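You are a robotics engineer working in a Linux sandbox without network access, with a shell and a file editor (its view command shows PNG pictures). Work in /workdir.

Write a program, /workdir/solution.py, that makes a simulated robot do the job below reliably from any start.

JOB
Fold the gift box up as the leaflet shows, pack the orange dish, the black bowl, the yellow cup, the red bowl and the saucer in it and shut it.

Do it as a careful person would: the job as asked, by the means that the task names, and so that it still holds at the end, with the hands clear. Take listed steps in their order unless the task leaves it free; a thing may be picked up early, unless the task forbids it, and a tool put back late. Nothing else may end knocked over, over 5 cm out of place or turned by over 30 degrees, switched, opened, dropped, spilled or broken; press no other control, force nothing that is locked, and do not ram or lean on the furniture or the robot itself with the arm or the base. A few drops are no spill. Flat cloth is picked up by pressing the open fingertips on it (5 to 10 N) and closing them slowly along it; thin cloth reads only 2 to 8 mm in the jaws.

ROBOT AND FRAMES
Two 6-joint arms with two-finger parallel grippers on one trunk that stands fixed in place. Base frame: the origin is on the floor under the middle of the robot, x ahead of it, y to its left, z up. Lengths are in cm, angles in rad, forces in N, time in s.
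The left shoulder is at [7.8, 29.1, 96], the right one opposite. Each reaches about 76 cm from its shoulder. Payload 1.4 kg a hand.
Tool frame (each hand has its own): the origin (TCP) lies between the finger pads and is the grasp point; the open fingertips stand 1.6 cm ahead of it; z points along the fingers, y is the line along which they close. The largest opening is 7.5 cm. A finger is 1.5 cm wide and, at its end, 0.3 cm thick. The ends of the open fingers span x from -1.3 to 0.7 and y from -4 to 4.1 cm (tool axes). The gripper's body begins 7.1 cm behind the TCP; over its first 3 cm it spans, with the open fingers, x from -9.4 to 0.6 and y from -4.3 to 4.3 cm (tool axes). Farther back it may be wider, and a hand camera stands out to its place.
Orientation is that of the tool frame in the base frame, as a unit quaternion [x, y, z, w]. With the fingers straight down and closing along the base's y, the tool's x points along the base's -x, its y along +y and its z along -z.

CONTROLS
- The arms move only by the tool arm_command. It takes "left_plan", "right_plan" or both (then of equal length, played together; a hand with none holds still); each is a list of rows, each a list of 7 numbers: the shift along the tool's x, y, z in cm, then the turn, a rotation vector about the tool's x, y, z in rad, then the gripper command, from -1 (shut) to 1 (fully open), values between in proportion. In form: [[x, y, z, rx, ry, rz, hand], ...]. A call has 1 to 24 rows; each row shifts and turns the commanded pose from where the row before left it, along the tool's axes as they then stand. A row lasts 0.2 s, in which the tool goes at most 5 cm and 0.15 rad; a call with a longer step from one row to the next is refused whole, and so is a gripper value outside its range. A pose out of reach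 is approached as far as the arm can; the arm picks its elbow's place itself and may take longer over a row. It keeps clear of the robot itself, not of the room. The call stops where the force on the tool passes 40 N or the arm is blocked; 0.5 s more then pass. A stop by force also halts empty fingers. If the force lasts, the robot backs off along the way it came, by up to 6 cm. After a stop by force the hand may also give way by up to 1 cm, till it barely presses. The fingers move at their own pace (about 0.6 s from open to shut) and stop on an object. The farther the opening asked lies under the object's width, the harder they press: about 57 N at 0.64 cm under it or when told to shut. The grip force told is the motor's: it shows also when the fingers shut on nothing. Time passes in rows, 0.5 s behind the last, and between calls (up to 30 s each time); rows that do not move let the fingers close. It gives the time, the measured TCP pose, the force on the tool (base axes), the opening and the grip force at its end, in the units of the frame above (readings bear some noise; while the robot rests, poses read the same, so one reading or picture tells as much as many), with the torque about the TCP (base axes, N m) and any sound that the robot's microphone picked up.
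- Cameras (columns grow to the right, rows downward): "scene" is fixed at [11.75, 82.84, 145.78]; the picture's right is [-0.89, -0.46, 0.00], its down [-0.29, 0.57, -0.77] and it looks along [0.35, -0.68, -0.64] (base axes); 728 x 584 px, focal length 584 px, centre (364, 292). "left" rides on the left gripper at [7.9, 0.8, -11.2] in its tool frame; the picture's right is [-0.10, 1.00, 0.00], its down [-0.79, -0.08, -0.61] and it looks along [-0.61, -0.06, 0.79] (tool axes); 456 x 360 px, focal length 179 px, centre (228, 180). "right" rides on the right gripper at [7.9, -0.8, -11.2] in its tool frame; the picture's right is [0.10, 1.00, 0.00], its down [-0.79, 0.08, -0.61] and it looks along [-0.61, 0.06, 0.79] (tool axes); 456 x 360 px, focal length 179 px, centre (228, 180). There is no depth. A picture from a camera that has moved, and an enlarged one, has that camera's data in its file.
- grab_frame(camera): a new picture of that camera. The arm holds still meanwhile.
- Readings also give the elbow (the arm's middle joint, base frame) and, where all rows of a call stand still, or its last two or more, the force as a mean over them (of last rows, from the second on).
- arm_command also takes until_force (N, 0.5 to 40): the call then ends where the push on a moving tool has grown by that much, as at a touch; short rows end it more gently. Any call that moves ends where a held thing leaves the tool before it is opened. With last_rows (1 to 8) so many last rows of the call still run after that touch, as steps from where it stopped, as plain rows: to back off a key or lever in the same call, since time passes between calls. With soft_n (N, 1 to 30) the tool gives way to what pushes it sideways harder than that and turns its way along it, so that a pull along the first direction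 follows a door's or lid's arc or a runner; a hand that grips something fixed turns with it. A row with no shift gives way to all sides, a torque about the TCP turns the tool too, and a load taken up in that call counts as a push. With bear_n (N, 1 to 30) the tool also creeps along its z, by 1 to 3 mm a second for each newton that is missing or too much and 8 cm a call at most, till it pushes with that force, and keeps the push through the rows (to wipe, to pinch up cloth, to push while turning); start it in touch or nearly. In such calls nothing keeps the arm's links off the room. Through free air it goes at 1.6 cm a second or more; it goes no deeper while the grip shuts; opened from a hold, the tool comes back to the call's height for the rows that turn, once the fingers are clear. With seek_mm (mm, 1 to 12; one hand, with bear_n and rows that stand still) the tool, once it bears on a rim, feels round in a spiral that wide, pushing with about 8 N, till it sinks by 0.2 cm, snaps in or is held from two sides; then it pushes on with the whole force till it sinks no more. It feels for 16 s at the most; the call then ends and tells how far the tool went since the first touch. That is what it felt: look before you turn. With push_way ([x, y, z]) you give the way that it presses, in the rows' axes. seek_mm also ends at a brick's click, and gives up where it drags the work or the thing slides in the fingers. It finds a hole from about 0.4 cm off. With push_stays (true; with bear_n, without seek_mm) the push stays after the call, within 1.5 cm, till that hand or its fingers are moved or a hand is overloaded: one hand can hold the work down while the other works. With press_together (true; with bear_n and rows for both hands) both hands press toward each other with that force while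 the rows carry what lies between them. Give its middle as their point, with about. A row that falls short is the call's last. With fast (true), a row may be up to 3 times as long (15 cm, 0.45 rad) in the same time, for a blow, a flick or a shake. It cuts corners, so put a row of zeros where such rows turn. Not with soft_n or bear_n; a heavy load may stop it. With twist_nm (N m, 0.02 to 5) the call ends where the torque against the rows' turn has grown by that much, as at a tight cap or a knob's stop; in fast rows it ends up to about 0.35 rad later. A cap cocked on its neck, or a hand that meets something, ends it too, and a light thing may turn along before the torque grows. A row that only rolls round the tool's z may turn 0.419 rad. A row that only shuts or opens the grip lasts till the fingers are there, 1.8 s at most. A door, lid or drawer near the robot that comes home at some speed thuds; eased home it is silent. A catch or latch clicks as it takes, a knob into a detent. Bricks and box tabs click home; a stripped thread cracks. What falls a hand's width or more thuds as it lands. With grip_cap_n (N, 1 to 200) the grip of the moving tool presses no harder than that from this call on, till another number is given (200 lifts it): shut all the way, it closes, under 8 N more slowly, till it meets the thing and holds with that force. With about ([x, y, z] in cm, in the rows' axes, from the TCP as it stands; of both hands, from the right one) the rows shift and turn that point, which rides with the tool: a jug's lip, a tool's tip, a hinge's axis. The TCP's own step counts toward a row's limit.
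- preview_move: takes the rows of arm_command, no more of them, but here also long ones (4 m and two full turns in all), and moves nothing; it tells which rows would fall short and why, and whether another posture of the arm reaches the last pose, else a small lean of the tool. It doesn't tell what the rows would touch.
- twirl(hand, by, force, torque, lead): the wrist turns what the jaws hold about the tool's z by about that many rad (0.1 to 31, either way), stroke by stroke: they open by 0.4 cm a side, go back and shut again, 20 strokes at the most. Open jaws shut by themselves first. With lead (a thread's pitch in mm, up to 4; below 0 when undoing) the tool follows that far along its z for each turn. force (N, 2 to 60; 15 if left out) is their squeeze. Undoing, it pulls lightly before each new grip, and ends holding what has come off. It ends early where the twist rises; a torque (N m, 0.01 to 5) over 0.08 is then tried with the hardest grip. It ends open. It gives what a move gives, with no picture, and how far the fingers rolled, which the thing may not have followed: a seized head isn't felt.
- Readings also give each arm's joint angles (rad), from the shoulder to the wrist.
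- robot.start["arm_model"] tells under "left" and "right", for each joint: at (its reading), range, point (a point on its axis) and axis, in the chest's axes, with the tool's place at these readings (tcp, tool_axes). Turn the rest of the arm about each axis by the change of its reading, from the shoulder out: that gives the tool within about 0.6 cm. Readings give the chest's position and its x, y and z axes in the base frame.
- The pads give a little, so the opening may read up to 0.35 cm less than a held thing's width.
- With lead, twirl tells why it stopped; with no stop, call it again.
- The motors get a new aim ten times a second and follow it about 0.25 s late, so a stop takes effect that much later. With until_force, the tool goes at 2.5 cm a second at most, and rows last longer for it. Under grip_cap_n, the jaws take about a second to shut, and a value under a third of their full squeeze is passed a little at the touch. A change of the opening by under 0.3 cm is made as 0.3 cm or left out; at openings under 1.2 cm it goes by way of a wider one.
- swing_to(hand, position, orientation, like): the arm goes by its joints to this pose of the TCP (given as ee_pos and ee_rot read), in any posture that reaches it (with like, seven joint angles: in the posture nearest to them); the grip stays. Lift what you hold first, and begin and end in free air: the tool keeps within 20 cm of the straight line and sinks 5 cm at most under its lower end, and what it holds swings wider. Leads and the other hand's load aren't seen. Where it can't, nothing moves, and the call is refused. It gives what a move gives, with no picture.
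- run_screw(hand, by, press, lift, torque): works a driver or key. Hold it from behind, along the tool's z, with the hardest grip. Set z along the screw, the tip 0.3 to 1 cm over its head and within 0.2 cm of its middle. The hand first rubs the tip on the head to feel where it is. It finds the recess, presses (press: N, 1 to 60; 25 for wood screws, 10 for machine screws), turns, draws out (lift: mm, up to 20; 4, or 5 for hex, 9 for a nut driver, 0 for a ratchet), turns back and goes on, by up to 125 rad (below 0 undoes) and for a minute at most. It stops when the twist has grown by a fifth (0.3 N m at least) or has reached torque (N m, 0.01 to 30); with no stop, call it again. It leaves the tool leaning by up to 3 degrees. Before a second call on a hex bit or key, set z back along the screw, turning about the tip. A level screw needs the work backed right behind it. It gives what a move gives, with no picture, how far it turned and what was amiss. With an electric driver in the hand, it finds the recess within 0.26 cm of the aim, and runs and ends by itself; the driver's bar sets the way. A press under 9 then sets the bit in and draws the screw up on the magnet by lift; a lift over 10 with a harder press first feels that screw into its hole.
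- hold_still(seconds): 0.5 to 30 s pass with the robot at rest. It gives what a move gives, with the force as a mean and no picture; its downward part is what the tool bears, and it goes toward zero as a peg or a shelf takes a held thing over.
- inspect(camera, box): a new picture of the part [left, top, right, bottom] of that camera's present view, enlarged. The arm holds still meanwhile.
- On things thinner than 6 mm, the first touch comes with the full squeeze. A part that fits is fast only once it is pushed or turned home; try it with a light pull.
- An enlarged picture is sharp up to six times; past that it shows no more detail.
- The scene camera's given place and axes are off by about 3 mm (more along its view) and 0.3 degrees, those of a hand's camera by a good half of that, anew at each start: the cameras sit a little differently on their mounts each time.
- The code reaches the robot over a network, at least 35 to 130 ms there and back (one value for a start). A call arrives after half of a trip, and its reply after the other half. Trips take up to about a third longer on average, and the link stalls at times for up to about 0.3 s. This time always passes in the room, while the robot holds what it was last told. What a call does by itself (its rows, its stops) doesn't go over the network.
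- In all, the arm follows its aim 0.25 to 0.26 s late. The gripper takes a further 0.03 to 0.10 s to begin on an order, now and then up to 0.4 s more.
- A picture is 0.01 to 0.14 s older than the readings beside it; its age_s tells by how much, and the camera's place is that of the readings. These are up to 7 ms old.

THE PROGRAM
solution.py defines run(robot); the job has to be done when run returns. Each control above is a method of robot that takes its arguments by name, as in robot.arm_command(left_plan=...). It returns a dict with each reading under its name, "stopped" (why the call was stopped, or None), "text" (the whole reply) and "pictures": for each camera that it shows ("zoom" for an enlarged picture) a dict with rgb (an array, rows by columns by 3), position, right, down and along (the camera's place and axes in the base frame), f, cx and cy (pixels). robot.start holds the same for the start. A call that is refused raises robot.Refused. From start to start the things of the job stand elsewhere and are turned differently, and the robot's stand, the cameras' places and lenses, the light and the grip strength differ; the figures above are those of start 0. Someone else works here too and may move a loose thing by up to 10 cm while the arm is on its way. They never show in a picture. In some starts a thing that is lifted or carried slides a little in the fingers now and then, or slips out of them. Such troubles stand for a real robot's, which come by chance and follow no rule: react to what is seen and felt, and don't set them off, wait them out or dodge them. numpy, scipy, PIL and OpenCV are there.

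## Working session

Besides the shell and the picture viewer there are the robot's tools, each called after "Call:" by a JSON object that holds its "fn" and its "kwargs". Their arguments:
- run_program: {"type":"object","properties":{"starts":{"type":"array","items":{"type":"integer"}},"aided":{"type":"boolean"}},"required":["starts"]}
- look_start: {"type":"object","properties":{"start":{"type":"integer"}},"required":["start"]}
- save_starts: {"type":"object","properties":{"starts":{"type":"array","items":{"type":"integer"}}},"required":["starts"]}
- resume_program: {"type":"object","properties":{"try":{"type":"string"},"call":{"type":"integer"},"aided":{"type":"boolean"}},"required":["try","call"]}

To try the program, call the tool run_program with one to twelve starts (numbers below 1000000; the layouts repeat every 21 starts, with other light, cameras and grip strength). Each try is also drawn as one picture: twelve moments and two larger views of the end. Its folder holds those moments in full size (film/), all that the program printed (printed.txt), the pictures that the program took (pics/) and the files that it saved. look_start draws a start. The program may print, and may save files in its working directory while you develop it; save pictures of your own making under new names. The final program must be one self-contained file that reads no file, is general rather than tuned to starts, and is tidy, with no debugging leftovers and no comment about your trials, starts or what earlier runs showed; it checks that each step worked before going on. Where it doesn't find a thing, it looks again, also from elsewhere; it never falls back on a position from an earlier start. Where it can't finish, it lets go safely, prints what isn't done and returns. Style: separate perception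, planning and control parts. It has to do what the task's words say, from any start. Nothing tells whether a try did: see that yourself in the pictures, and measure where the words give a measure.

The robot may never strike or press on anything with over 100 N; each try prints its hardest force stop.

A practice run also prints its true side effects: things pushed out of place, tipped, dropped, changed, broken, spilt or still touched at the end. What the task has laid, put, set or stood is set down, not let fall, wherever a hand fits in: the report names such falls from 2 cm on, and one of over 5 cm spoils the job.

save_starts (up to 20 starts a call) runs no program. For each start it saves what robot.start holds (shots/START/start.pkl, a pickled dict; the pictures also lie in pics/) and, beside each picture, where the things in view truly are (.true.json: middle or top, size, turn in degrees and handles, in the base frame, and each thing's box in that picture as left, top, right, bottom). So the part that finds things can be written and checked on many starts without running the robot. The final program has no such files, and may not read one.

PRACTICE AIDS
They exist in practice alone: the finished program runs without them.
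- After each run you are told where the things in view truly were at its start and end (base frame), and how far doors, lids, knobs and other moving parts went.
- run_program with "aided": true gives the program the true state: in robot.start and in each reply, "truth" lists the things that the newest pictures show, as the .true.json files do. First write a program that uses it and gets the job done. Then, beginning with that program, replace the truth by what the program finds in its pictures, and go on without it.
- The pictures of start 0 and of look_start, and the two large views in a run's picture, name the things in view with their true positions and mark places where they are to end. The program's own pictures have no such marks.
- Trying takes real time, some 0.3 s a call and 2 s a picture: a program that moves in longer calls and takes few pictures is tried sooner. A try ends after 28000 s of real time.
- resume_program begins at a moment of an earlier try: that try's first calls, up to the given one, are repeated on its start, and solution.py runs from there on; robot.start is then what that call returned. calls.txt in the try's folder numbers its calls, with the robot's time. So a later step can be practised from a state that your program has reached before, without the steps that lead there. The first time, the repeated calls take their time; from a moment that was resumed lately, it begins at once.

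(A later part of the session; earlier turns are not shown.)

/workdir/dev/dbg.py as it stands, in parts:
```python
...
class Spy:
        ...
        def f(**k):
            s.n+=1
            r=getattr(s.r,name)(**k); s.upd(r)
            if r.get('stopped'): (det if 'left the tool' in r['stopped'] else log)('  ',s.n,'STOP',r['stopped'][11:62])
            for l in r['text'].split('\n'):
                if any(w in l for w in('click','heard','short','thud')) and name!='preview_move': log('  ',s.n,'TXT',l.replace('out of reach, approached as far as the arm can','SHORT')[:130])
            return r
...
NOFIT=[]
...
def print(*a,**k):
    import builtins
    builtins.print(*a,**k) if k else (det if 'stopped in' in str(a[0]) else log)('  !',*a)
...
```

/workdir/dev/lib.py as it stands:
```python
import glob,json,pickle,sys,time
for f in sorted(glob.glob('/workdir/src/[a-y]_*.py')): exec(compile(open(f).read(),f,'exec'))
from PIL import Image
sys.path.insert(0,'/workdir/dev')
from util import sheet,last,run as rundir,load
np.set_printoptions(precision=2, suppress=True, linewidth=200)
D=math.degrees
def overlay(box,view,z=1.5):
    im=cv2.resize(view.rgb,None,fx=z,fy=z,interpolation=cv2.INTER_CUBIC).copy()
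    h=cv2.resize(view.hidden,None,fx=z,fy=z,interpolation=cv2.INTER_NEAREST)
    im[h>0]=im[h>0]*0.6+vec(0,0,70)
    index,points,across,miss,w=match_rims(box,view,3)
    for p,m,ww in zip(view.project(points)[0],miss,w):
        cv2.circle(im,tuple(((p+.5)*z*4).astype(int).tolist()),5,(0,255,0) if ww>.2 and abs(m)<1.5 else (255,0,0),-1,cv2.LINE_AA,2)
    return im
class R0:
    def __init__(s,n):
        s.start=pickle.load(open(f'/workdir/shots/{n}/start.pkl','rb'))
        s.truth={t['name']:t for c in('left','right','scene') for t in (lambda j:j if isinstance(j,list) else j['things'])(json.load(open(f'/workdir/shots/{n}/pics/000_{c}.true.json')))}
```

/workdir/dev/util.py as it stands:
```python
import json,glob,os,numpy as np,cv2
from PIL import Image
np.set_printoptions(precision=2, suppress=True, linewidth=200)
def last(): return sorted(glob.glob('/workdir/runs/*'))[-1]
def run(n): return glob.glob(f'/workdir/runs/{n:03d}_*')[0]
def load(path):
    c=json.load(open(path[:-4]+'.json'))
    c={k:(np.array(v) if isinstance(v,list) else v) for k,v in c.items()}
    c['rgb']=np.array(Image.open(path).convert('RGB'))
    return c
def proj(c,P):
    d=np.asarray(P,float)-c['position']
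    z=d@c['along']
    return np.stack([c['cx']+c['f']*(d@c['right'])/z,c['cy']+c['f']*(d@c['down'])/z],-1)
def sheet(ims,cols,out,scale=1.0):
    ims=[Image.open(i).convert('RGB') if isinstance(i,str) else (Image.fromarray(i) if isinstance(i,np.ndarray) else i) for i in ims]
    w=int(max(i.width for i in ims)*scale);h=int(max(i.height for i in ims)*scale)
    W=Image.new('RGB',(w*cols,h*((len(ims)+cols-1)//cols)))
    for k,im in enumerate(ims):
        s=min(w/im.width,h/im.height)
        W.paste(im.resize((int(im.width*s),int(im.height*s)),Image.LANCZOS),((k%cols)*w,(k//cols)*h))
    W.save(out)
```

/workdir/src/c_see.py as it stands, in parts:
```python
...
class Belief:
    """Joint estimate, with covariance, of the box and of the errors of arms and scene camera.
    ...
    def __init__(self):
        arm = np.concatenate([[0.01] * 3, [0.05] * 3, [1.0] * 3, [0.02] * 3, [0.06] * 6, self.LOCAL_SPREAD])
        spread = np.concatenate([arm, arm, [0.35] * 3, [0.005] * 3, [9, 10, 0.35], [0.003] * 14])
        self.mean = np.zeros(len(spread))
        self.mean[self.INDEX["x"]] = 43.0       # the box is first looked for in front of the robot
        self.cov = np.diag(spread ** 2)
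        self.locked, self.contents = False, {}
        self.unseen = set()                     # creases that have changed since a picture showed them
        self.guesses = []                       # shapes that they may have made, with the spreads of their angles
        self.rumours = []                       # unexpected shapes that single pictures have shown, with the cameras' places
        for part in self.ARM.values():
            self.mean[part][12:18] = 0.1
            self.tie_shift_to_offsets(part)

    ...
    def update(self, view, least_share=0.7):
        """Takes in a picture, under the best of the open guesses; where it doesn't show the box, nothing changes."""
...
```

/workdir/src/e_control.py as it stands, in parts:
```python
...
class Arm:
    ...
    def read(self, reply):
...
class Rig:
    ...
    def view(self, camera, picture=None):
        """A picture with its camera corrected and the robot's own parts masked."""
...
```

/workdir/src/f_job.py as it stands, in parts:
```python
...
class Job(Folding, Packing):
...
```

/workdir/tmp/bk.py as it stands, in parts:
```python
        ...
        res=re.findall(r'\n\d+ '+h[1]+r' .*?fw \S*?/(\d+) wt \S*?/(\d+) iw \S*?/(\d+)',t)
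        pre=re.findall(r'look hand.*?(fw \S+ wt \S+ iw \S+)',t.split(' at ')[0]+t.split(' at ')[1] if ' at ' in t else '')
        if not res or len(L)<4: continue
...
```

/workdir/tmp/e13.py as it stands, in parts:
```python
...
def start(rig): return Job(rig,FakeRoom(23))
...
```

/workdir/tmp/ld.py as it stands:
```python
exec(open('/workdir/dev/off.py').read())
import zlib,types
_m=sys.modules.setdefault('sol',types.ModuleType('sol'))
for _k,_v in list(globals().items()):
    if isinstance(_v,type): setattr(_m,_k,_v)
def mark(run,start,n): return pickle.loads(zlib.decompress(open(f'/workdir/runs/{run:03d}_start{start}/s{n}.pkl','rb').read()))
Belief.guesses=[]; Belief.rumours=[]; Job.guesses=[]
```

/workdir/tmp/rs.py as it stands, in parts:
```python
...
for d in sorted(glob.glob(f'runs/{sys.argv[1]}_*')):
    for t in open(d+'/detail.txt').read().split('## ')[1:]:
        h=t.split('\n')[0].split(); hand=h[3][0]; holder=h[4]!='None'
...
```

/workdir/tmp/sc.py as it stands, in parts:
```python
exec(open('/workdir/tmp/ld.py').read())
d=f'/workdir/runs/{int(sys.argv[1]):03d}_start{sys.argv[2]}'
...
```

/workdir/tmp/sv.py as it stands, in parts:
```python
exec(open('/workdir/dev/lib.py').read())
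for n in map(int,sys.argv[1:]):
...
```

```bash
cd /workdir; cat dev/dbg.py; cat dev/mk.sh dev/mk2.sh; cat tmp/full.py; cat dev/c.py
```

```text
import pickle, traceback, base64, time, json, zlib, sys, types
np.set_printoptions(precision=2, suppress=True, linewidth=200)
LOG=open('log.txt','w'); DET=open('detail.txt','w')
def det(*a): print(*a,file=DET,flush=True)
def log(*a): print(*a,file=LOG,flush=True); det(*a)
D=math.degrees; RAD=math.radians
def overlay(box,view):
    z=2 if view.rgb.shape[1]<500 else 1.25
    im=cv2.resize(view.rgb,None,fx=z,fy=z,interpolation=cv2.INTER_CUBIC).copy()
    index,points,across,miss,w=match_rims(box,view,3)
    for p,m,ww in zip(view.project(points)[0],miss,w):
        cv2.circle(im,tuple(((p+.5)*z*4).astype(int).tolist()),5,(0,255,0) if ww>.2 and abs(m)<1.5*(1 if z==2 else 2) else (255,0,0),-1,cv2.LINE_AA,2)
    return im
class Spy:
    def __init__(s,robot,n): s.r=robot; s.n=n; s.start=robot.start; s.Refused=robot.Refused; s.truth={}; s.fresh={}; s.t=0; s.upd(robot.start)
    def upd(s,r):
        if r.get('truth'):
            s.fresh={t['name']:t for t in r['truth']}; s.truth.update(s.fresh)
        s.t=r.get('t',s.t)
    def __getattr__(s,name):
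        def f(**k):
            s.n+=1
            r=getattr(s.r,name)(**k); s.upd(r)
            if r.get('stopped'): (det if 'left the tool' in r['stopped'] else log)('  ',s.n,'STOP',r['stopped'][11:62])
            for l in r['text'].split('\n'):
                if any(w in l for w in('click','heard','short','thud')) and name!='preview_move': log('  ',s.n,'TXT',l.replace('out of reach, approached as far as the arm can','SHORT')[:130])
            return r
        return f
def tname(n): return 'gift box '+n.replace('near','left').replace('far','right').replace('wing','lid wing').replace('flap','lid flap')
def short(n): return 'Fw' if n=='far wing' else ''.join(w[0] for w in n.split()) if ' ' in n else n
def state_line(rig,names=None,truth=None):
    b=rig.box; T=truth or rig.robot.fresh; t=T.get('gift box'); out=[]
    for n in NAMES[1:]:
        now=T.get(tname(n),{}).get('now'); a=D(b.angles[n])
        if (names is None and abs(a)>3 and not 83<a<93) or n in (names or ()) or (now is not None and abs(now-a)>(5 if names is None else 7) and n not in('wall top','inner wall')):
            out.append(f"{short(n)} {a:.0f}"+(f"±{D(rig.belief.spread(n)):.0f}" if rig.belief.spread(n)>.04 else '')+(f"/{now:.0f}" if now is not None else ''))
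    return f"{b.x:.0f},{b.y:.0f},{D(b.yaw):.0f}"+(f"(e{math.hypot(t['centre'][0]-b.x,t['centre'][1]-b.y):.1f})"+(f" tilt{t['tilt']}" if t['tilt']>2 else '') if t else '')+' '+' '.join(out)
def show(rig,hand,goal):
    a=rig.arms[hand]; b=rig.box; at=goal.at
    det(f"   {rig.robot.n} {hand[0]} at",b.local(a.point(at)).round(1),'goal',b.local(goal.point).round(1),'drot',np.degrees(b.rot.T@rotvec_of(a.pose()[1]@goal.rot.T)).round(),'F',(b.rot.T@a.load(at)).round(),'o',a.opening,a.squeeze,rig.devs[hand].split(']')[1])
def freeze(job):
    r=job.rig.robot; job.rig.robot=None; pic=job.rig.scene_picture; job.rig.scene_picture={**pic,'rgb':np.zeros_like(pic['rgb'])}
    try: return pickle.dumps((r.n,r.truth,job))
    finally: job.rig.robot=r; job.rig.scene_picture=pic
_m=sys.modules.setdefault('sol',types.ModuleType('sol'))
for _k,_v in list(globals().items()):
    if isinstance(_v,type) and _v.__module__==Job.__module__: setattr(_m,_k,_v)
for _k,_v in vars(_m).items():
    if isinstance(_v,type): _v.__module__='sol'
def mark(job,tag=''):
    open(f's{job.rig.robot.n}.pkl','wb').write(zlib.compress(freeze(job)))
    if tag: log('MARK',job.rig.robot.n,tag)
def tfold(rig,n): return RAD(rig.robot.truth[tname(n)]['now'])
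_update=Belief.update
def update(self,view,*a,**k):
    rig=JOB.rig; before=(self.mean.copy(),self.cov.copy()); ok=_update(self,view,*a,**k); f=self.last_fit
    d={k:v for k,v in vars(view).items() if k not in('log','rgb')}
    open(f'v{rig.robot.n:04d}.pkl','wb').write(zlib.compress(pickle.dumps((before,d,cv2.imencode('.png',view.rgb)[1],rig.robot.fresh,self.mean,self.locked,self.contents))))
    det(f" {rig.robot.n} {'look' if ok else 'NOFIT'} {'scene' if view.rgb.shape[1]>500 else 'hand'} sh{f.share:.2f}/{f.matched}/{f.surprise:.0f}",state_line(rig))
    if not ok: NOFIT.append(rig.robot.n)
    cv2.imwrite(f'o{rig.robot.n:04d}.jpg',overlay(rig.box,view)[...,::-1],[1,85])
    return ok
NOFIT=[]
Belief.update=update
_spot=Packing.spot_dish
def spot(self,hand,name,around,half):
    view=self.rig.view(hand); score,centre=self.room.sighting(view,colour_kinds(view),DISHES[name],around,(half,half)); centre=vec(*centre); t=self.rig.robot.fresh.get(name)
    det(f' {self.rig.robot.n} spot {name} {score:.2f}',centre.round(1),t and (t['centre'],t.get('tilt')))
    im=cv2.resize(view.rgb,None,fx=2,fy=2,interpolation=cv2.INTER_CUBIC)
    for p in view.project(centre+DISHES[name].points)[0]: cv2.circle(im,tuple(((p+.5)*8).astype(int).tolist()),5,(0,255,0),-1,cv2.LINE_AA,2)
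    cv2.imwrite(f'o{self.rig.robot.n:04d}.jpg',im[...,::-1],[1,85])
    return centre if score>0.2+0.02*half else None
Packing.spot_dish=spot
_move=Rig.move
def move(self,goals,speed=10.0,free=False,**k):
    _move(self,goals,speed,free,**k)
    if not free:
        for h in goals: show(self,h,goals[h][-1])
Rig.move=move
_play=Rig.play
def play(self,plans,**k):
    n0=self.robot.n; ends={h:self.arms[h].aim_pose for h in plans}
    def dev(h,pose): a=self.arms[h]; return f"{h[0]} dev {(pose[0]-a.read_pose[0]).round(1)} {np.linalg.norm(pose[0]-a.read_pose[0]):.1f} {np.linalg.norm(rotvec_of(pose[1]@a.read_pose[1].T)):.2f} W{np.linalg.norm(a.wrench[:3]):.0f}"
    try: _play(self,plans,**k)
    except Setback as e:
        if 'stopped in row' in str(e) and 'left the' not in str(e):
            row=int(str(e).split()[3])+24*(self.robot.n-n0-1)
            for h,rows in plans.items():
                t,R=ends[h]
                for r in rows[row:][::-1]: R=R@turn(r[3:6]).T; t=t-R@vec(*r[:3])
                log('     ',dev(h,(t,R)),row,len(rows))
        raise
    self.devs={h:dev(h,ends[h]) for h in plans}
Rig.play=play
def print(*a,**k):
    import builtins
    builtins.print(*a,**k) if k else (det if 'stopped in' in str(a[0]) else log)('  !',*a)
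_carry_out=Job.carry_out
def carry_out(self,task):
    r=self.rig.robot; mark(self); w=task.way; n,t=r.n,r.t; NOFIT.clear()
    head=f"{n} {type(task).__name__} {short(task.name)} {w.hand[0]}({','.join(f'{x:.1f}' for x in w.style if np.ndim(x)==0)})"
    det('##',head,task.holder and task.holder.style)
    try: _carry_out(self,task)
    finally:
        extra=''
        if task.name in DISHES:
            c=self.room.dishes.get(task.name); T=r.truth.get(task.name)
            extra=f" at {None if c is None else self.box.local(c).round(1)} want {np.round(w.style[0][:2],1)}"+(f" true {self.box.local(T['centre']).round(1)} tilt {T.get('tilt')}" if T else '')
        if isinstance(task,(Drag,Slide)): extra=f"want {(task.path[-1]*vec(1,1,57.3)).round()} yaw/{r.fresh.get('gift box',{}).get('yaw')}"
        names=FRONT if isinstance(task,Roll) else ['back wall','lid'] if isinstance(task,(Lift,Push,Press)) else [task.name]
        log(head,f'{r.t-t:.0f}s',state_line(self.rig,names),extra,f'nofit{sorted(set(NOFIT))}' if NOFIT else '')
Job.carry_out=carry_out
def peek(job,tag,hand,names=('front wall','wall top','inner wall'),cams=('scene',)):
    f={}
    for c in (*cams,hand): job.rig.call('grab_frame',camera=c); f.update(job.rig.robot.fresh)
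    a=job.arms[hand]; b=job.box; t=f.get('gift box',{})
    log(f"  {job.rig.robot.n} t{job.rig.robot.t:.0f} {tag}",' '.join(f"{short(n)} {f[tname(n)]['now']:.0f}" for n in names if tname(n) in f),t.get('centre'),t.get('yaw'),t.get('tilt'),f"S{a.squeeze:.0f} o{a.opening:.2f}",b.local(a.point(a.goal.at)).round(1),b.local(a.goal.point).round(1),(b.rot.T@a.load(a.goal.at)).round())
def main(job): job.work()
def run(robot):
    global JOB
    t0=time.time()
    try:
        if STATE:
            n,truth,JOB=min((pickle.loads(zlib.decompress(base64.b64decode(x))) for x in ([STATE] if isinstance(STATE,str) else STATE)),key=lambda m:sum(np.abs(a.read_pose[0]-robot.start[h+'_ee_pos']).sum() for h,a in m[2].arms.items())); JOB.rig.robot=Spy(robot,n); JOB.rig.robot.truth=truth
            for a in JOB.arms.values():
                if hasattr(a,'sag'): a.aim=a.aim-a.sag; a.aim_pose=forward(a.hand,a.aim); del a.sag
        else:
            JOB=Job(Spy(robot,0)); JOB.survey(); log('begin',state_line(JOB.rig),list(JOB.room.dishes))
        main(JOB)
    except Exception: log(traceback.format_exc()[-500:])
    log(f'end {JOB.rig.robot.n} t{JOB.rig.robot.t:.0f} wall {time.time()-t0:.0f}')
_learn=Arm.note_free
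def learn(self):
    lag=self.aim-self.q-JOINT_SLACK*self.heading
    if abs(lag).max()>0.025: det(f'  {JOB.rig.robot.n} RESYNC',self.hand[0],(lag*1000).round())
    _learn(self)
Arm.note_free=learn
Belief.guesses=[]; Belief.rumours=[]; Job.guesses=[]
#!/bin/bash
# usage: mk.sh body.py [run call]
cd /workdir
cat src/[a-y]_*.py dev/dbg.py > solution.py
if [ -n "$2" ]; then echo "STATE='$(base64 -w0 runs/$(printf %03d $2)_*$4/s$3.pkl)'" >> solution.py; else echo "STATE=None" >> solution.py; fi
cat $1 >> solution.py
python3 -m py_compile solution.py
#!/bin/bash
# usage: mk2.sh body.py run:start:call ...
cd /workdir
cat src/[a-y]_*.py dev/dbg.py > solution.py
body=$1; shift
echo "STATE=[" >> solution.py
for a in "$@"; do IFS=: read r s c <<< "$a"; echo "'$(base64 -w0 runs/$(printf %03d $r)_start$s/s$c.pkl)'," >> solution.py; done
echo "]" >> solution.py
cat $body >> solution.py
python3 -m py_compile solution.py; ls -la solution.py
def main(job):
    orig=Job.step
    def step(self):
        if self.rig.robot.n>1050: raise SystemError
        return orig(self)
    Job.step=step
    job.work()
import sys,re,glob
run=int(sys.argv[1]); 
for s in sys.argv[2:] or sorted((d.split('start')[1] for d in glob.glob(f'runs/{run:03d}_*')),key=int):
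    out=[]
    for l in open(f'runs/{run:03d}_start{s}/log.txt'):
        m=re.match(r'(\d+) ([A-Z]\w+) (\w+) ([lr])\S* \d+s (.*)',l)
        if m:
            n,k,name,h,rest=m.groups()
            def tv(x):
                q=re.search(r'\b'+x+r' (-?\d+)(?:±\d+)?(?:/(-?\d+))?',rest)
                if not q: return '?'
                return '~'+q[1] if q[2] is None else q[2] if abs(int(q[1])-int(q[2]))<=7 else f'{q[2]}(b{q[1]})'
            if k in('Drag','Slide'): out.append('D')
            elif k in('Park','Draw','Pack'): out.append(k[:3]+name[0]+('!' if 'None' in rest else ''))
            elif k in('Raise','Break','Tuck','Seat','Pinch'): out.append(f"@{n}{k[:2]}:{tv('fw')},{tv('wt')},{tv('iw')}")
            elif k in('Lift','Push','Shut','Press'): out.append(f"@{n}{k[:2]}:{tv('bw')},{tv('lid')}")
            else: out.append(f"{k[0]}{name}{tv(name)}".replace('Sn','n').replace('Sf','f'))
        elif 'STOP' in l: out.append('[STOP%s %s]'%(l.split()[0],'blk' if 'block' in l else 'F'))
        elif l.strip().startswith('!'): out.append('['+l.strip()[2:].split(': ')[-1][:40]+']')
        elif 'TXT' in l: out.append('['+l.split('TXT')[1].strip()[:24].replace('heard: ','')+']')
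        elif l.startswith('end') or l.startswith('Failed') or 'Error' in l or 'Failed:' in l: out.append('|'+l.strip()[:70])
    print(s+':',' '.join(out)); print()
```

Call:
{"fn": "save_starts", "kwargs": {"starts": [40,41,42,43,44,45,46,47,48,49,50,51,52,53,54,55,56,57,58,59]}}

```text
shots/40: start.pkl, pics/000_scene.true.json, pics/000_right.true.json, pics/000_left.true.json
shots/41: start.pkl, pics/000_scene.true.json, pics/000_right.true.json, pics/000_left.true.json
shots/42: start.pkl, pics/000_scene.true.json, pics/000_right.true.json, pics/000_left.true.json
shots/43: start.pkl, pics/000_scene.true.json, pics/000_right.true.json, pics/000_left.true.json
shots/44: start.pkl, pics/000_scene.true.json, pics/000_right.true.json, pics/000_left.true.json
shots/45: start.pkl, pics/000_scene.true.json, pics/000_right.true.json, pics/000_left.true.json
shots/46: start.pkl, pics/000_scene.true.json, pics/000_right.true.json, pics/000_left.true.json
shots/47: start.pkl, pics/000_scene.true.json, pics/000_right.true.json, pics/000_left.true.json
shots/48: start.pkl, pics/000_scene.true.json, pics/000_right.true.json, pics/000_left.true.json
shots/49: start.pkl, pics/000_scene.true.json, pics/000_right.true.json, pics/000_left.true.json
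shots/50: start.pkl, pics/000_scene.true.json, pics/000_right.true.json, pics/000_left.true.json
shots/51: start.pkl, pics/000_scene.true.json, pics/000_right.true.json, pics/000_left.true.json
shots/52: start.pkl, pics/000_scene.true.json, pics/000_right.true.json, pics/000_left.true.json
shots/53: start.pkl, pics/000_scene.true.json, pics/000_right.true.json, pics/000_left.true.json
shots/54: start.pkl, pics/000_scene.true.json, pics/000_right.true.json, pics/000_left.true.json
shots/55: start.pkl, pics/000_scene.true.json, pics/000_right.true.json, pics/000_left.true.json
shots/56: start.pkl, pics/000_scene.true.json, pics/000_right.true.json, pics/000_left.true.json
shots/57: start.pkl, pics/000_scene.true.json, pics/000_right.true.json, pics/000_left.true.json
shots/58: start.pkl, pics/000_scene.true.json, pics/000_right.true.json, pics/000_left.true.json
shots/59: start.pkl, pics/000_scene.true.json, pics/000_right.true.json, pics/000_left.true.json
```

```bash
cd /workdir; cat > tmp/sv2.py <<'E'
exec(open('/workdir/dev/lib.py').read())
for n in map(int,sys.argv[1:]):
    r=R0(n); r.Refused=KeyError; job=Job(r); b=job.belief; t=r.truth['gift box']
    out=[]
    for c in ('scene','left','right'):
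        v=job.rig.view(c,r.start['pictures'][c]); ok=b.update(v); f=b.last_fit
        out.append(f"{c[0]}{'+' if ok else '-'} {f.share:.2f}/{f.matched}/{f.surprise:.0f}/m{f.misfit:.0f} e{math.hypot(t['centre'][0]-f.mean[54],t['centre'][1]-f.mean[55]):.1f}")
    s=b.mean[Belief.SCENE]/np.repeat([.35,.005],3)
    print(n,' | '.join(out),'sc',np.abs(s).max().round(1),flush=True)
E
(OMP_NUM_THREADS=1 python3 tmp/sv2.py $(seq 0 2 59) > tmp/sv_a.txt &  OMP_NUM_THREADS=1 python3 tmp/sv2.py $(seq 1 2 59) > tmp/sv_b.txt; wait); cat tmp/sv_a.txt tmp/sv_b.txt | sort -n
```

```text
0 s+ 0.98/355/1/m3 e0.5 | l+ 0.94/252/2/m4 e0.4 | r+ 0.90/178/2/m2 e0.4 sc 0.4
1 s+ 0.98/252/1/m0 e0.4 | l+ 0.97/254/1/m0 e0.2 | r+ 0.91/198/1/m0 e0.3 sc 0.5
2 s+ 0.97/101/1/m3 e0.4 | l+ 0.98/306/10/m1 e0.4 | r+ 0.97/306/2/m0 e0.4 sc 0.3
3 s+ 0.99/296/2/m14 e0.9 | l+ 0.94/232/3/m10 e0.3 | r+ 0.85/233/3/m22 e0.1 sc 1.1
4 s+ 0.99/358/2/m4 e0.3 | l+ 0.97/156/1/m0 e0.3 | r+ 0.92/182/1/m0 e0.3 sc 0.9
5 s+ 0.86/261/4/m9 e0.1 | l+ 0.94/238/2/m0 e0.1 | r+ 0.97/184/1/m1 e0.1 sc 0.3
6 s+ 0.98/315/2/m0 e0.2 | l+ 0.96/244/4/m0 e0.2 | r+ 0.88/191/5/m0 e0.2 sc 0.6
7 s+ 0.97/232/2/m2 e0.4 | l+ 0.95/229/1/m9 e0.4 | r+ 0.94/223/4/m13 e0.3 sc 0.4
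8 s+ 0.99/357/3/m3 e0.1 | l+ 0.94/191/1/m3 e0.1 | r+ 0.93/182/1/m2 e0.1 sc 0.3
9 s+ 0.96/323/3/m12 e0.7 | l+ 0.97/263/4/m12 e0.2 | r+ 0.98/296/6/m6 e0.2 sc 1.1
10 s+ 0.99/358/3/m0 e0.5 | l+ 0.97/153/6/m1 e0.2 | r+ 0.92/203/2/m0 e0.2 sc 0.7
11 s+ 0.99/358/3/m3 e0.4 | l+ 0.96/224/2/m7 e0.3 | r+ 0.92/167/3/m2 e0.2 sc 0.6
12 s- 0.69/181/3/m0 e0.9 | l+ 0.96/78/4/m2 e0.4 | r+ 0.98/202/1/m0 e0.1 sc 0.0
13 s+ 0.98/298/3/m0 e0.1 | l+ 0.96/263/3/m1 e0.2 | r+ 0.96/286/0/m1 e0.1 sc 0.9
14 s- 0.02/3/0/m93 e16.7 | l+ 0.97/236/4/m8 e0.4 | r+ 0.97/279/1/m0 e0.3 sc 0.0
15 s+ 0.97/283/2/m4 e0.7 | l+ 0.92/244/2/m3 e0.4 | r+ 0.84/149/1/m4 e0.3 sc 0.7
16 s+ 0.98/191/5/m0 e0.8 | l+ 0.97/288/4/m0 e0.6 | r+ 0.94/290/7/m0 e0.6 sc 1.6
17 s+ 0.99/359/4/m8 e0.7 | l+ 0.97/143/2/m17 e0.3 | r+ 0.90/207/2/m21 e0.4 sc 1.0
18 s+ 0.99/245/3/m5 e0.3 | l+ 0.95/273/7/m2 e0.1 | r+ 0.96/301/1/m8 e0.0 sc 0.6
19 s+ 0.98/350/2/m4 e1.0 | l+ 0.95/219/4/m0 e0.4 | r+ 0.89/258/2/m0 e0.2 sc 1.3
20 s+ 0.97/264/4/m0 e0.5 | l+ 0.80/193/4/m0 e0.6 | r+ 0.97/269/1/m0 e0.4 sc 0.6
21 s+ 0.99/359/1/m5 e0.3 | l+ 0.94/225/1/m1 e0.3 | r+ 0.87/171/2/m0 e0.3 sc 0.5
22 s+ 0.99/267/1/m0 e0.1 | l+ 0.97/266/1/m5 e0.1 | r+ 0.93/194/1/m6 e0.1 sc 0.5
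23 s+ 0.99/272/1/m2 e0.6 | l+ 0.98/291/10/m1 e0.3 | r+ 0.92/106/1/m1 e0.3 sc 0.5
24 s+ 0.98/246/1/m15 e0.7 | l+ 0.95/250/3/m20 e0.2 | r+ 0.88/195/2/m14 e0.1 sc 0.8
25 s+ 0.99/296/1/m3 e0.5 | l+ 0.97/291/1/m6 e0.4 | r+ 0.94/190/1/m0 e0.4 sc 0.6
26 s+ 0.74/163/5/m0 e0.5 | l+ 0.97/237/3/m0 e0.1 | r+ 0.97/196/1/m0 e0.1 sc 0.9
27 s+ 0.99/354/3/m0 e0.2 | l+ 0.98/240/5/m0 e0.3 | r+ 0.93/185/5/m0 e0.2 sc 0.5
28 s+ 0.98/316/3/m6 e0.5 | l+ 0.97/147/2/m0 e0.3 | r+ 0.96/281/5/m10 e0.5 sc 1.1
29 s+ 0.98/206/4/m3 e0.6 | l+ 0.98/294/3/m2 e0.2 | r+ 0.97/212/1/m1 e0.3 sc 0.9
30 s+ 0.99/297/1/m5 e0.6 | l+ 0.90/131/5/m4 e0.2 | r+ 0.93/279/7/m6 e0.3 sc 0.5
31 s+ 0.99/335/4/m0 e0.6 | l+ 0.97/145/8/m1 e0.1 | r+ 0.91/306/2/m0 e0.2 sc 1.1
32 s+ 0.98/330/4/m4 e0.5 | l+ 0.96/216/2/m8 e0.3 | r+ 0.93/286/2/m11 e0.3 sc 1.0
33 s+ 0.86/313/3/m0 e0.3 | l+ 0.97/86/2/m1 e0.2 | r+ 0.97/92/0/m0 e0.2 sc 0.6
34 s+ 0.96/128/2/m0 e0.5 | l+ 0.97/283/3/m0 e0.5 | r+ 0.96/295/1/m0 e0.3 sc 0.6
35 s+ 0.99/263/4/m4 e0.1 | l+ 0.96/232/1/m7 e0.1 | r+ 0.97/285/1/m0 e0.2 sc 0.5
36 s+ 0.95/345/1/m7 e0.3 | l+ 0.97/179/0/m1 e0.2 | r+ 0.93/184/1/m0 e0.3 sc 0.5
37 s+ 0.98/184/2/m0 e0.3 | l+ 0.96/294/4/m0 e0.2 | r+ 0.98/334/7/m0 e0.3 sc 0.4
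38 s+ 0.99/359/4/m6 e0.2 | l+ 0.97/253/2/m15 e0.2 | r+ 0.96/217/3/m14 e0.2 sc 0.9
39 s+ 0.98/277/3/m6 e0.1 | l+ 0.95/259/6/m5 e0.4 | r+ 0.90/171/1/m5 e0.3 sc 0.8
40 s+ 0.99/357/3/m3 e0.6 | l+ 0.94/221/4/m0 e0.3 | r+ 0.96/161/2/m1 e0.0 sc 1.2
41 s+ 0.98/258/3/m0 e0.5 | l+ 0.96/251/3/m0 e0.3 | r+ 0.95/266/1/m0 e0.2 sc 0.9
42 s+ 0.98/354/1/m3 e0.6 | l+ 0.93/217/1/m1 e0.5 | r+ 0.91/145/2/m0 e0.4 sc 0.7
43 s+ 0.99/204/1/m0 e0.4 | l+ 0.98/257/1/m3 e0.3 | r+ 0.96/271/2/m0 e0.2 sc 0.5
44 s+ 0.98/251/1/m3 e0.3 | l+ 0.98/305/9/m1 e0.3 | r+ 0.91/107/1/m1 e0.3 sc 0.5
45 s+ 0.75/68/1/m12 e5.6 | l+ 0.97/233/31/m22 e2.2 | r+ 0.95/300/10/m7 e1.3 sc 4.4
46 s+ 0.99/359/1/m3 e0.2 | l+ 0.97/152/1/m0 e0.2 | r+ 0.92/181/1/m0 e0.2 sc 0.4
47 s+ 0.87/228/7/m1 e0.4 | l+ 0.98/249/3/m0 e0.2 | r+ 0.97/212/0/m0 e0.2 sc 1.5
48 s+ 0.98/273/2/m0 e0.8 | l+ 0.97/237/5/m0 e0.1 | r+ 0.92/200/4/m0 e0.3 sc 0.9
49 s+ 0.97/320/2/m6 e0.8 | l+ 0.96/232/2/m11 e0.5 | r+ 0.96/217/5/m13 e0.4 sc 0.6
50 s+ 0.97/168/3/m3 e0.5 | l+ 0.97/289/2/m4 e0.2 | r+ 0.93/287/1/m3 e0.2 sc 0.6
51 s+ 0.99/359/1/m7 e0.2 | l+ 0.97/142/4/m3 e0.1 | r+ 0.80/134/5/m1 e0.2 sc 0.3
52 s+ 0.98/317/3/m0 e0.3 | l+ 0.98/153/7/m1 e0.2 | r+ 0.95/291/1/m0 e0.2 sc 0.7
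53 s+ 0.99/297/3/m2 e0.4 | l+ 0.98/261/1/m6 e0.2 | r+ 0.94/161/2/m9 e0.2 sc 1.0
54 s+ 0.83/279/3/m0 e0.5 | l+ 0.96/79/3/m1 e0.1 | r+ 0.97/188/1/m0 e0.1 sc 0.7
55 s+ 0.98/266/2/m0 e0.3 | l+ 0.98/266/4/m0 e0.2 | r+ 0.95/319/1/m0 e0.1 sc 0.7
56 s+ 0.99/311/4/m4 e0.2 | l+ 0.94/237/0/m5 e0.1 | r+ 0.93/223/1/m7 e0.0 sc 0.4
57 s+ 0.98/242/2/m3 e0.2 | l+ 0.97/266/1/m4 e0.1 | r+ 0.95/302/2/m2 e0.2 sc 1.0
58 s+ 0.98/241/2/m0 e0.2 | l+ 0.97/287/4/m0 e0.3 | r+ 0.98/326/6/m0 e0.4 sc 0.5
59 s+ 0.99/353/3/m8 e0.5 | l+ 0.95/269/2/m18 e0.3 | r+ 0.95/212/2/m18 e0.3 sc 0.9
```

```bash
cd /workdir; cat > tmp/sc2.py <<'E'
exec(open('/workdir/tmp/ld.py').read())
for d in sorted(glob.glob(f'/workdir/runs/{int(sys.argv[1]):03d}_start*')):
    fs=sorted(glob.glob(d+'/s*.pkl'),key=lambda f:int(f.split('/s')[-1][:-4]))
    mx=[];ma=[]
    for f in fs[::4]:
        n,truth,job=pickle.loads(zlib.decompress(open(f,'rb').read()))
        b=job.belief; mx.append(np.abs(b.mean[48:54]/np.repeat([.35,.005],3)).max())
        p=Belief(); z=np.abs((b.mean-p.mean)[:48]/np.sqrt(np.diag(p.cov))[:48]); ma.append(z.max())
    txt=open(d+'/detail.txt').read()
    print(d[-7:],'scene',np.round(mx[::3],1),'max',round(max(mx),1),'arm max',round(max(ma),1),'scene look/NOFIT',txt.count('look scene'),txt.count('NOFIT scene'),'hand',txt.count('look hand'),txt.count('NOFIT hand'))
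E
python3 tmp/sc2.py 87; python3 dev/c.py 087 44 47 33 37 52 61
```

```text
start21 scene [0.5 0.6 0.7 0.7 0.7] max 0.7 arm max 2.7 scene look/NOFIT 11 1 hand 118 1
start33 scene [0.6 0.9 1.2 1.8 2. ] max 2.0 arm max 2.3 scene look/NOFIT 16 0 hand 110 3
start37 scene [0.4 0.7 0.9 1.1] max 1.1 arm max 2.3 scene look/NOFIT 14 0 hand 102 3
start44 scene [0.5 0.7 1.  1.1] max 1.2 arm max 2.9 scene look/NOFIT 16 0 hand 106 4
start45 scene [4.4 4.4 4.5 4.4 4.5] max 4.5 arm max 2.7 scene look/NOFIT 7 23 hand 147 20
start47 scene [1.5 1.4 1.6 1.7 1.7] max 1.7 arm max 1.9 scene look/NOFIT 12 1 hand 104 1
start48 scene [0.9 0.8 0.6 1.2] max 1.2 arm max 2.4 scene look/NOFIT 12 0 hand 114 1
start49 scene [0.6 0.8 1.  1.1 1.1] max 1.1 arm max 2.8 scene look/NOFIT 28 0 hand 158 1
start50 scene [0.5 0.8 0.4 0.8] max 0.9 arm max 2.3 scene look/NOFIT 14 0 hand 98 1
start52 scene [0.7 0.9 0.7 0.8 1. ] max 1.0 arm max 2.7 scene look/NOFIT 18 0 hand 145 1
start61 scene [1.1 1.  0.9 1.2] max 1.2 arm max 2.3 scene look/NOFIT 17 0 hand 112 3
start62 scene [0.4 0.5 0.6 0.6] max 0.7 arm max 1.7 scene look/NOFIT 8 6 hand 109 1
44: Pns20 Bns60 Piw17 Pfs5 Pfs8 Parr D Pfs18 Bfs63 Ffs78 D Ffs80 D Fns80 Fns81 Fns82 nfe87 ffe85 nbe86 fbe85 @283Ra:45,1,23 @297Br:36,55,10 [STOP349 F] [click, click] @318Tu:90,85,95 @363Se:89,90,89 D Pnw19 Bnw65 Fnw98 PFw18 BFw63 FFw100 D Pflap20 Bflap64 Fflap76 @488Li:~11,-1 @505Pu:~36,-0 Paco [the black bowl isn't in the hand] Pacb! [the black bowl isn't in the hand] Pacb! D [the black bowl isn't in the hand] Pacb! Pacb Pacy Pacr Pacs @675Sh:~90,92 |end 705 t1627 wall 2067

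47: Parr Pars D Pns11 Pns14 [STOP88 F] Bns15 Bns64 Piw9 Pfs14 Bfs63 Ffs85 D Fns83 Fns86 nfe87 ffe85 nbe86 fbe85 @255Ra:41,8,23 @272Br:31,56,11 [click, click] @297Tu:90,80,99 @325Se:89,90,89 D Pnw19 [STOP371 F] Bnw28(b18) D [STOP388 F] Bnw20 Bnw64 Fnw98 PFw10 PFw10 PFw16 D PFw18 BFw63 FFw100 Pflap15 Bflap61 Fflap75 @525Li:~11,-1 @540Pu:~37,-0 Paco Pacb Pacy Pacr Pacs Pars Pacs @695Sh:~87,85 |end 725 t1692 wall 2143

33: D Pns19 Bns46 Bns65 Piw11 Pfs4 Pfs10 D Pfs21 Bfs64 Ffs78 D Ffs85 Fns81 Fns86 nfe87 ffe86 nbe86 fbe84(b71) [the box isn't as planned] fbe84 @280Ra:46,10,18 @294Br:32,57,9 [click, click] @318Tu:90,80,99 @342Se:89,91,88 D Pnw18 Bnw64 Fnw99 PFw12 PFw16 BFw64 FFw91 FFw100 D Pflap19 Bflap65 Fflap72 @490Li:~12,-1 @506Pu:~36,-0 [the orange dish can't be seen from close] Paco [the orange dish isn't where it was] Paco D Paco Pacb Pacy Pacr Pacs! Pacs @658Sh:~88,92 |end 687 t1651 wall 2081

37: Pns14 Bns59 Piw16 Pfs1 D Pfs12 Pfs16 Bfs64 Ffs79 Ffs85 Fns81 D Fns84 nfe87 ffe86 nbe86 fbe86 @249Ra:47,3,25 @263Br:30,55,12 [click, click] @287Tu:90,80,99 @316Se:89,90,89 Pnw15 Bnw63 Fnw96 PFw10 D PFw17 BFw63 FFw99 D Pflap18 Bflap64 Fflap78 Pars @468Li:~11,-1 @484Pu:~38,-0 [the orange dish can't be seen from close] Paco [the orange dish isn't where it was] Paco! D Paco Pacb Pacy Pacr Pacs @630Sh:~89,92 |end 659 t1574 wall 2024

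52: Pns2 D Pns21 Bns63 Piw17 Pfs7 Pfs8 Pfs11 D Pfs12 D Pfs16 Bfs51 D [STOP217 F] Ffs105(b51) D Ffs81 D Ffs81 D Fns79 Fns80 Fns81 nfe87 ffe86 nbe85 fbe85 @410Ra:44,3,24 @423Br:34,50,17 [click, click] @446Tu:90,81,98 @475Se:89,90,90 Pnw14 [STOP507 F] Bnw17 D Pnw23 Bnw64 Fnw100 [STOP565 F] PFw11(b0) D PFw19 BFw64 FFw97 D Pflap15 Bflap66 Fflap74 [the red bowl isn't where it was] Parr [the red bowl isn't where it was] Parr Parr @685Li:~12,-0 @700Pu:~36,-0 Paco Pacb Pacy Pacr Pacs @817Sh:~91,93 |end 848 t1952 wall 2329

61: Pns18 D Bns64 Piw13 D Pfs9(b28) Bfs7(b39) D [the box isn't as planned] Bfs7 Pfs15(b30) D Bfs46 Bfs62 Ffs82 Ffs82 D Fns80 Fns84 nfe86 D ffe86 nbe86 fbe86 @311Ra:45,4,26 @324Br:28,56,12 [click, click] @348Tu:90,82,97 @373Se:89,90,89 D Pnw20 Bnw65 Fnw94 [STOP433 F] PFw10(b0) D PFw19 BFw65 FFw100 D Pflap17 Bflap65 Fflap78 @533Li:~14,-1 @550Pu:~36,-0 Paco Pacb Pacy Pacr Pacs @673Sh:~89,92 |end 702 t1692 wall 2140
```

```bash
cd /workdir; sed -n '/^class Grasp/,$p' src/d_plan.py; cat src/c_see2.py
```

```text
class Grasp(Task):
    """Has the jaws round a dish that stands at one of some spots, given in the box frame.

    The hand leans toward a heading, about the line along which it closes.
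    """

    BITE = 1.1          # of the fingertips beyond the rim
    LOOKS = True        # whether the hand's camera has to see the dish

    def __init__(self, name, spots, spare):
        self.name, self.dish, self.spots = name, DISHES[name], spots
        self.width = 2 * self.dish.radius
        self.opening = min(FULL_OPENING, self.width + spare)

    def styles(self, box):
        return itertools.product(self.spots, np.arange(24) * 15 * DEG, vec(-8, 0, 12, 24, 32, 40) * DEG)

    def grip(self, style):
        """What can't change while the dish is held."""
        return style[2]

    def awkwardness(self, style):
        return abs(style[2])

    def kind_of(self, style):
        return round(style[1] / (45 * DEG)) % 8, round(style[2] / (25 * DEG))

    def blindness(self, goal, points):
        parts, dish = np.linspace(0, 0.9, 16), goal.point
        eyes = np.array([goal.backed(back).tcp + goal.rot @ CAMERA_PLACE for back in (0, 3, 6)])
        gaps = cKDTree(points).query(eyes[:, None] + parts[:, None] * (dish - eyes[:, None]))[0] if len(points) else math.inf
        return 4.0 * (self.LOOKS and np.any(gaps < 0.6 + 1.6 * parts))

    def goal(self, centre, heading, lean):
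        """The pads at the rim of a dish whose foot is at a point of the base frame."""
        return Goal(centre + (self.dish.height - 0.1) * UP, rz(heading) @ ry(-lean) @ DOWN,
                    TIP - self.BITE * vec(0.3, 0, 1), self.opening)

    def goals(self, box, style):
        goal = self.goal(box.point(style[0]), box.yaw + style[1], *style[2:])
        return [goal, goal.but(7 * UP)]


class Nip(Grasp):
    """Has the jaws astride the wall of a dish, which lets the hand lean farther."""

    def __init__(self, name, spots, leans):
        super().__init__(name, spots, 0.0)
        self.width, self.opening, self.leans = 0.3, 1.9, leans

    def styles(self, box):
        return itertools.product(self.spots, np.arange(24) * 15 * DEG, self.leans, (1, -1))

    def grip(self, style):
        return style[3]

    def goal(self, centre, heading, lean, flip):
        rim = centre + rz(heading) @ vec(0.15 - self.dish.radius, 0, self.dish.height)
        bite = (self.dish.height - 0.15 - (self.opening / 2 + 0.25) * math.sin(48 * DEG)) / math.cos(48 * DEG)
        return Goal(rim, rz(heading) @ ry(-lean) @ axes(-UP, (0, flip, 0)), TIP - bite * UP, self.opening)


class Park(Grasp):
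    """Puts a dish, which is taken in a way that the planner sets, somewhere else on the table."""

    LOOKS = False

    def __init__(self, name, spots):
        super().__init__(name, spots, 1.5)

    def taking(self, box, centre):
        spot = box.local(centre)
        return Grasp(self.name, [spot], 1.2 if box.locked and np.abs(spot[:2]).max() < 8 else 2.6)


class Draw(Nip):
    """Brings a far dish nearer, holding it by its wall."""

    LOOKS = False

    def __init__(self, name, spots):
        super().__init__(name, spots, [DISHES[name].flare])

    def taking(self, box, centre):
        return Nip(self.name, [box.local(centre)], vec(40, 48, 56) * DEG)


class Pack(Park):
    """Puts a dish in a free corner of the box, or the last one in the middle."""

    MIDDLE, HALF = vec(0, 0.5), vec(6.3, 7.0)       # of the floor that the wings and the flap leave free
    LAST = list(DISHES)[-1]
    brush = 0.4

    def __init__(self, name, box):
        radius = DISHES[name].radius
        corner = unit(self.HALF - radius) * (radius + DISHES[self.LAST].radius + 0.8)
        slots = [vec(0, 0)] if name == self.LAST else [corner * (x, y) for x in (-1, 1) for y in (-1, 1)]
        self.dish = DISHES[name]
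        spots = sorted((self.eased(self.MIDDLE + slot, box) for slot in slots), key=lambda row: -row[0])
        Grasp.__init__(self, name, [spot for gap, spot in spots if gap > min(0.1, spots[0][0] - 0.1)], 0.7)

    def gaps(self, spots, box):
        """How clear of the other dishes and of the floor's rim the dish is at some spots."""
        gaps = np.minimum((self.HALF + 0.6 - np.abs(spots[:, :2] - self.MIDDLE)).min(1) - self.dish.radius, 0.6)
        for name, centre in box.contents.items():
            gaps = np.minimum(gaps, np.linalg.norm(spots - centre, axis=1) - self.dish.radius - DISHES[name].radius)
        return gaps

    def eased(self, slot, box):
        """The best gap and its spot, at or near a slot."""
        spots = level_grid(vec(*slot, CARD), (1.6, 1.61), 0.2).reshape(-1, 3)
        gaps = self.gaps(spots, box)
        best = np.argmax(gaps - 0.2 * np.linalg.norm(spots[:, :2] - slot, axis=1))
        return gaps[best], spots[best]

    def outcome(self, box):
        box = box.copy()
        box.contents[self.name] = min(self.spots, key=lambda spot: (spot[1], spot[0]))
        return box


def next_task(box, attempts):
    """What the leaflet and the packing ask for next; None when the box is shut."""
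    angle = {name: value / DEG for name, value in box.angles.items()}
    ears = [f"{side} {end} ear" for end in ("front", "back") for side in ("near", "far")]

    def erect(name, least, peak):
        """A panel that keeps springing back too far is folded farther each time, and less is asked of it."""
        if angle[name] < 13:
            return Prise(name, box)
        if angle[name] < 48:
            return Bend(name, 112 * DEG)
        again = min(attempts[f"flatten the {name}"], 4)
        return Flatten(name, min(peak + 3 * again, 174) * DEG) if angle[name] < least - 2 * again else None

    def steps_in_order():
        if not box.locked:
            rolled = box.fold("inner wall") / DEG
            if angle["front wall"] < 30 and rolled < 45:
                yield erect("near side", 0, 0)
                if rolled < 9:
                    yield Prise("inner wall", box)
                least = 83 if max(angle[ear] for ear in ears) < 40 else 70
                yield from (erect(side, least, 162) for side in ("far side", "near side"))
                yield from (Swing(ear, 148 * DEG) for ear in ears
                            if angle[ear] < 84 - 3 * attempts[f"swing the {ear}"])
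                yield Raise()
            if rolled < 140:
                yield Break() if rolled < 45 else Tuck()
            yield Pinch() if attempts[str(Pinch())] < attempts[str(Seat())] else Seat()
        if angle["wall top"] < 85:
            yield Seat()
        lid = angle["back wall"] + angle["lid"]
        if lid < 8:
            yield from (erect(wing, 90, 168) for wing in ("near wing", "far wing"))
            yield erect("flap", 68, 132)
        if lid < 30:
            yield Lift() if lid < 8 or angle["back wall"] < 9 - 2 * attempts[str(Lift())] else Push()
        yield from (Pack(name, box) for name in DISHES if name not in box.contents)
        if lid < 172:
            yield Shut() if lid < 150 else Press()

    return next(filter(None, steps_in_order()), None)


# ======================================================================================
# Perception: the table, the leaflet and the dishes
# ======================================================================================

COLOURS = {"table": ((-0.08, -0.22, 0), (0.045, 0.045, 0.4)), "card": ((0.22, -0.35, 0.07), (0.06, 0.06, 0.4)),
           "shaded card": ((0.32, -0.5, -0.6), (0.035, 0.05, 0.25)),
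           **{name: (dish.colour, dish.spread) for name, dish in DISHES.items()}}
KINDS = list(COLOURS)
KIND_COLOUR, KIND_SPREAD = np.array(list(COLOURS.values()), np.float32).swapaxes(0, 1)


def colour_kinds(view):
    """What each pixel's colour is most like, once the cast and the light on table and card are taken out."""
    colour = np.dstack([chroma(view.log), view.log.mean(2)])
    spots = view.on_level(np.dstack(np.meshgrid(*map(np.arange, view.hidden.shape[::-1]))), TABLE)
    ground = (view.hidden == 0) & (np.abs(spots[..., 0] - 45) < 28) & (np.abs(spots[..., 1]) < 58)
    for tolerance in (0.16, 0.1, 0.08):
        off = colour[..., None, :2] - KIND_COLOUR[:2, :2]
        distance = np.linalg.norm(off, axis=-1)
        alike = ground[..., None] & (distance < tolerance)
        if alike.sum() > 500:
            colour[..., :2] -= np.median(off[alike], 0)
    weight = alike.any(-1).astype(np.float32)
    overall = np.average(colour[..., 2], weights=weight + 1e-6)
    light, weight = (cv2.GaussianBlur(image, (0, 0), 14) for image in (weight * colour[..., 2], weight))
    colour[..., 2] -= (light + 0.02 * overall) / (weight + 0.02)
    misfit = (((colour[..., None, :] - KIND_COLOUR) / KIND_SPREAD) ** 2).sum(-1) + 2 * np.log(KIND_SPREAD).sum(1)
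    return misfit.argmin(-1).astype(np.int16)


def level_grid(middle, half, step):
    xs, ys = (np.arange(middle[k] - half[k], middle[k] + half[k], step) for k in (0, 1))
    return np.dstack(np.broadcast_arrays(xs[:, None], ys, middle[2]))


def kinds_on_grid(view, kinds, grid):
    """The kind that the picture shows at each point of a grid; -1 where it shows none."""
    seen = view.shows(grid.reshape(-1, 3)).reshape(grid.shape[:2])
    return np.where(seen, cv2.remap(kinds, view.project(grid)[0].astype(np.float32), None, cv2.INTER_NEAREST), -1)


def centroid(pixels):
    moments = cv2.moments(cv2.convexHull(pixels.astype(np.float32)))
    return vec(moments["m10"], moments["m01"]) / max(moments["m00"], 1e-6)


def centred(view, pixels, dish, centre):
    """Moves a dish's foot on its level till the dish covers the pixels of its colour."""
    for _ in range(3):
        halo = cv2.convexHull(view.project(centre + dish.points * vec(1.25, 1.25, 1))[0].astype(np.float32))
        blob = pixels[inside(halo[:, 0], pixels)]
        if len(blob) > 20 and view.shows(centre + dish.points).all():
            found, modelled = view.on_level([centroid(blob), centroid(view.project(centre + dish.points)[0])],
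                                            centre[2] + dish.height)
            centre = centre + found - modelled
    return centre


def outlined(view, dish, centre):
    """The part of a dish's outline along which the picture has an edge."""
    pixels, depth = view.project(centre + dish.points)
    normals = arm_plane(np.arange(32) * math.pi / 16)[0][:, :2]
    reach = int(np.clip(round(0.3 * view.f / depth.mean()), 1, 6)) + 1
    outline = pixels[(pixels @ normals.T).argmax(0)]
    log = view.sample(view.log, outline[:, None] + np.arange(-reach, reach + 1)[:, None] * normals[:, None])
    step = log[:, 2:] - log[:, :-2]
    return float(((np.abs(step.mean(2)) + np.linalg.norm(chroma(step), axis=2)).max(1) > 0.22).mean())


class Room:
    """The table's outline, the leaflet that stands on it and the dishes that lie about."""

    STEP, REACH = 0.5, 75.0
    GRID = level_grid(vec(55, 0, TABLE), (50, 85), STEP)

    def __init__(self):
        self.bare, self.seen = np.zeros((2, *self.GRID.shape[:2]))      # counts of pictures
        self.outline = self.leaflet = None
        self.dishes = {}

    def survey(self, views, box):
        """Maps the table and the leaflet."""
        for view in views:
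            shown = kinds_on_grid(view, colour_kinds(view), self.GRID)
            self.seen += shown >= 0
            self.bare += shown == KINDS.index("table")
        to_card = cKDTree(card_points(box)[:, :2]).query(self.GRID[..., :2], distance_upper_bound=5)[0]
        table = cv2.morphologyEx(np.uint8(self.bare > 0.3 * self.seen), cv2.MORPH_OPEN, np.ones((5, 5))) > 0
        labels = cv2.connectedComponents(np.uint8(table | (to_card < 4)))[1]
        table &= labels == labels.flat[to_card.argmin()]
        if table.sum() > 1000:
            self.outline = ConvexHull(self.GRID[table][:, :2]).equations
            self.leaflet = self.find_leaflet(to_card < 1.2)

    def find_leaflet(self, under_card):
        """The leaflet's foot is a line with open table before and beside it, and none to be seen behind it."""
        evidence = np.where(under_card | (self.bare > 0), 1, np.where(self.seen > 0, -1, 0)).astype(np.float32)
        evidence *= self.table_margin(self.GRID) > 0
        offsets = level_grid(vec(0, 0, 0), (26.01, 26.01), self.STEP)
        found = []
        for yaw in np.arange(-40, 41, 2) * DEG:
            behind, beside = np.moveaxis(offsets @ rz(yaw), -1, 0)[:2]
            beside = np.abs(beside) - Leaflet.WIDTH / 2
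            template = np.where((behind > 0) & (beside < 0), -1.0, 1.0) * (np.abs(behind) < 4) * (beside < 4)
            scores = cv2.filter2D(evidence, -1, template.astype(np.float32))
            found.append((scores.max(), *self.GRID.reshape(-1, 3)[scores.argmax(), :2], yaw))
        return Leaflet(*max(found)[1:])

    def sighting(self, view, kinds, dish, around, half):
        """How well (0 to 1) a dish is seen on the level of a point and near it, and the middle of its foot."""
        step, rim = 0.3, 16
        grid = level_grid(around + 0.85 * dish.height * UP, np.add(half, rim * step), step)
        own, margin = kinds_on_grid(view, kinds, grid) == KINDS.index(dish.name), self.table_margin(grid)
        offsets = np.arange(-rim, rim + 1) * step
        beyond = np.hypot(offsets[:, None], offsets) - dish.radius
        disc, ring = (mask / mask.sum() for mask in (beyond < -0.15, np.abs(beyond - 1.3) < 0.5))
        scores = cv2.filter2D(1.0 * own, -1, disc) - 1.3 * cv2.filter2D(1.0 * (own & (margin > 0)), -1, ring)
        scores -= (margin < 0.5) | (np.min([np.linalg.norm((grid - arm_base(hand))[..., :2], axis=-1) for hand in HANDS], 0) > self.REACH)
        scores, feet = scores[rim:-rim, rim:-rim].ravel(), grid[rim:-rim, rim:-rim].reshape(-1, 3) - 0.85 * dish.height * UP
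        pixels = np.argwhere(cv2.medianBlur(np.uint8((kinds == KINDS.index(dish.name)) & (view.hidden == 0)), 3))[:, ::-1]
        pixels = pixels[self.table_margin(view.on_level(pixels, grid[0, 0, 2])) > -0.5]
        sightings = []
        for _ in range(4):
            foot = feet[scores.argmax()]
            centre = centred(view, pixels, dish, foot)
            sightings.append((scores.max() * outlined(view, dish, centre) ** 2, tuple(centre)))
            scores = np.where(np.linalg.norm(feet - foot, axis=1) < 4, -1, scores)
        return max(sightings)

    def sightings(self, views, names):
        """The best sighting of each of some dishes: near its place if that is known, and else all over the table."""
        for view in views:
            view.hide(self.leaflet.hull, 0.3)
        kinds, best = [colour_kinds(view) for view in views], {}
        for name in names:
            area = (self.dishes[name], (13, 13)) if name in self.dishes else (vec(48, 0, TABLE), (36, 68))
            best[name] = max(self.sighting(view, kind, DISHES[name], *area) for view, kind in zip(views, kinds))
        return best

    def note(self, sightings, least):
        self.dishes.update({name: vec(*centre) for name, (score, centre) in sightings.items() if score > least})

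    def table_margin(self, points):
        return -(points[..., :2] @ self.outline[:, :2].T + self.outline[:, 2]).max(-1)

    def leaflet_distance(self, points):
        return self.leaflet.distance(points) if self.leaflet else np.full(points.shape[:-1], math.inf)

    def dish_distance(self, name, points):
        dish, local = DISHES[name], points - self.dishes[name]
        return np.hypot(np.maximum(np.linalg.norm(local[..., :2], axis=-1) - dish.radius, 0),
                        np.maximum(local[..., 2] - dish.height, 0))
```

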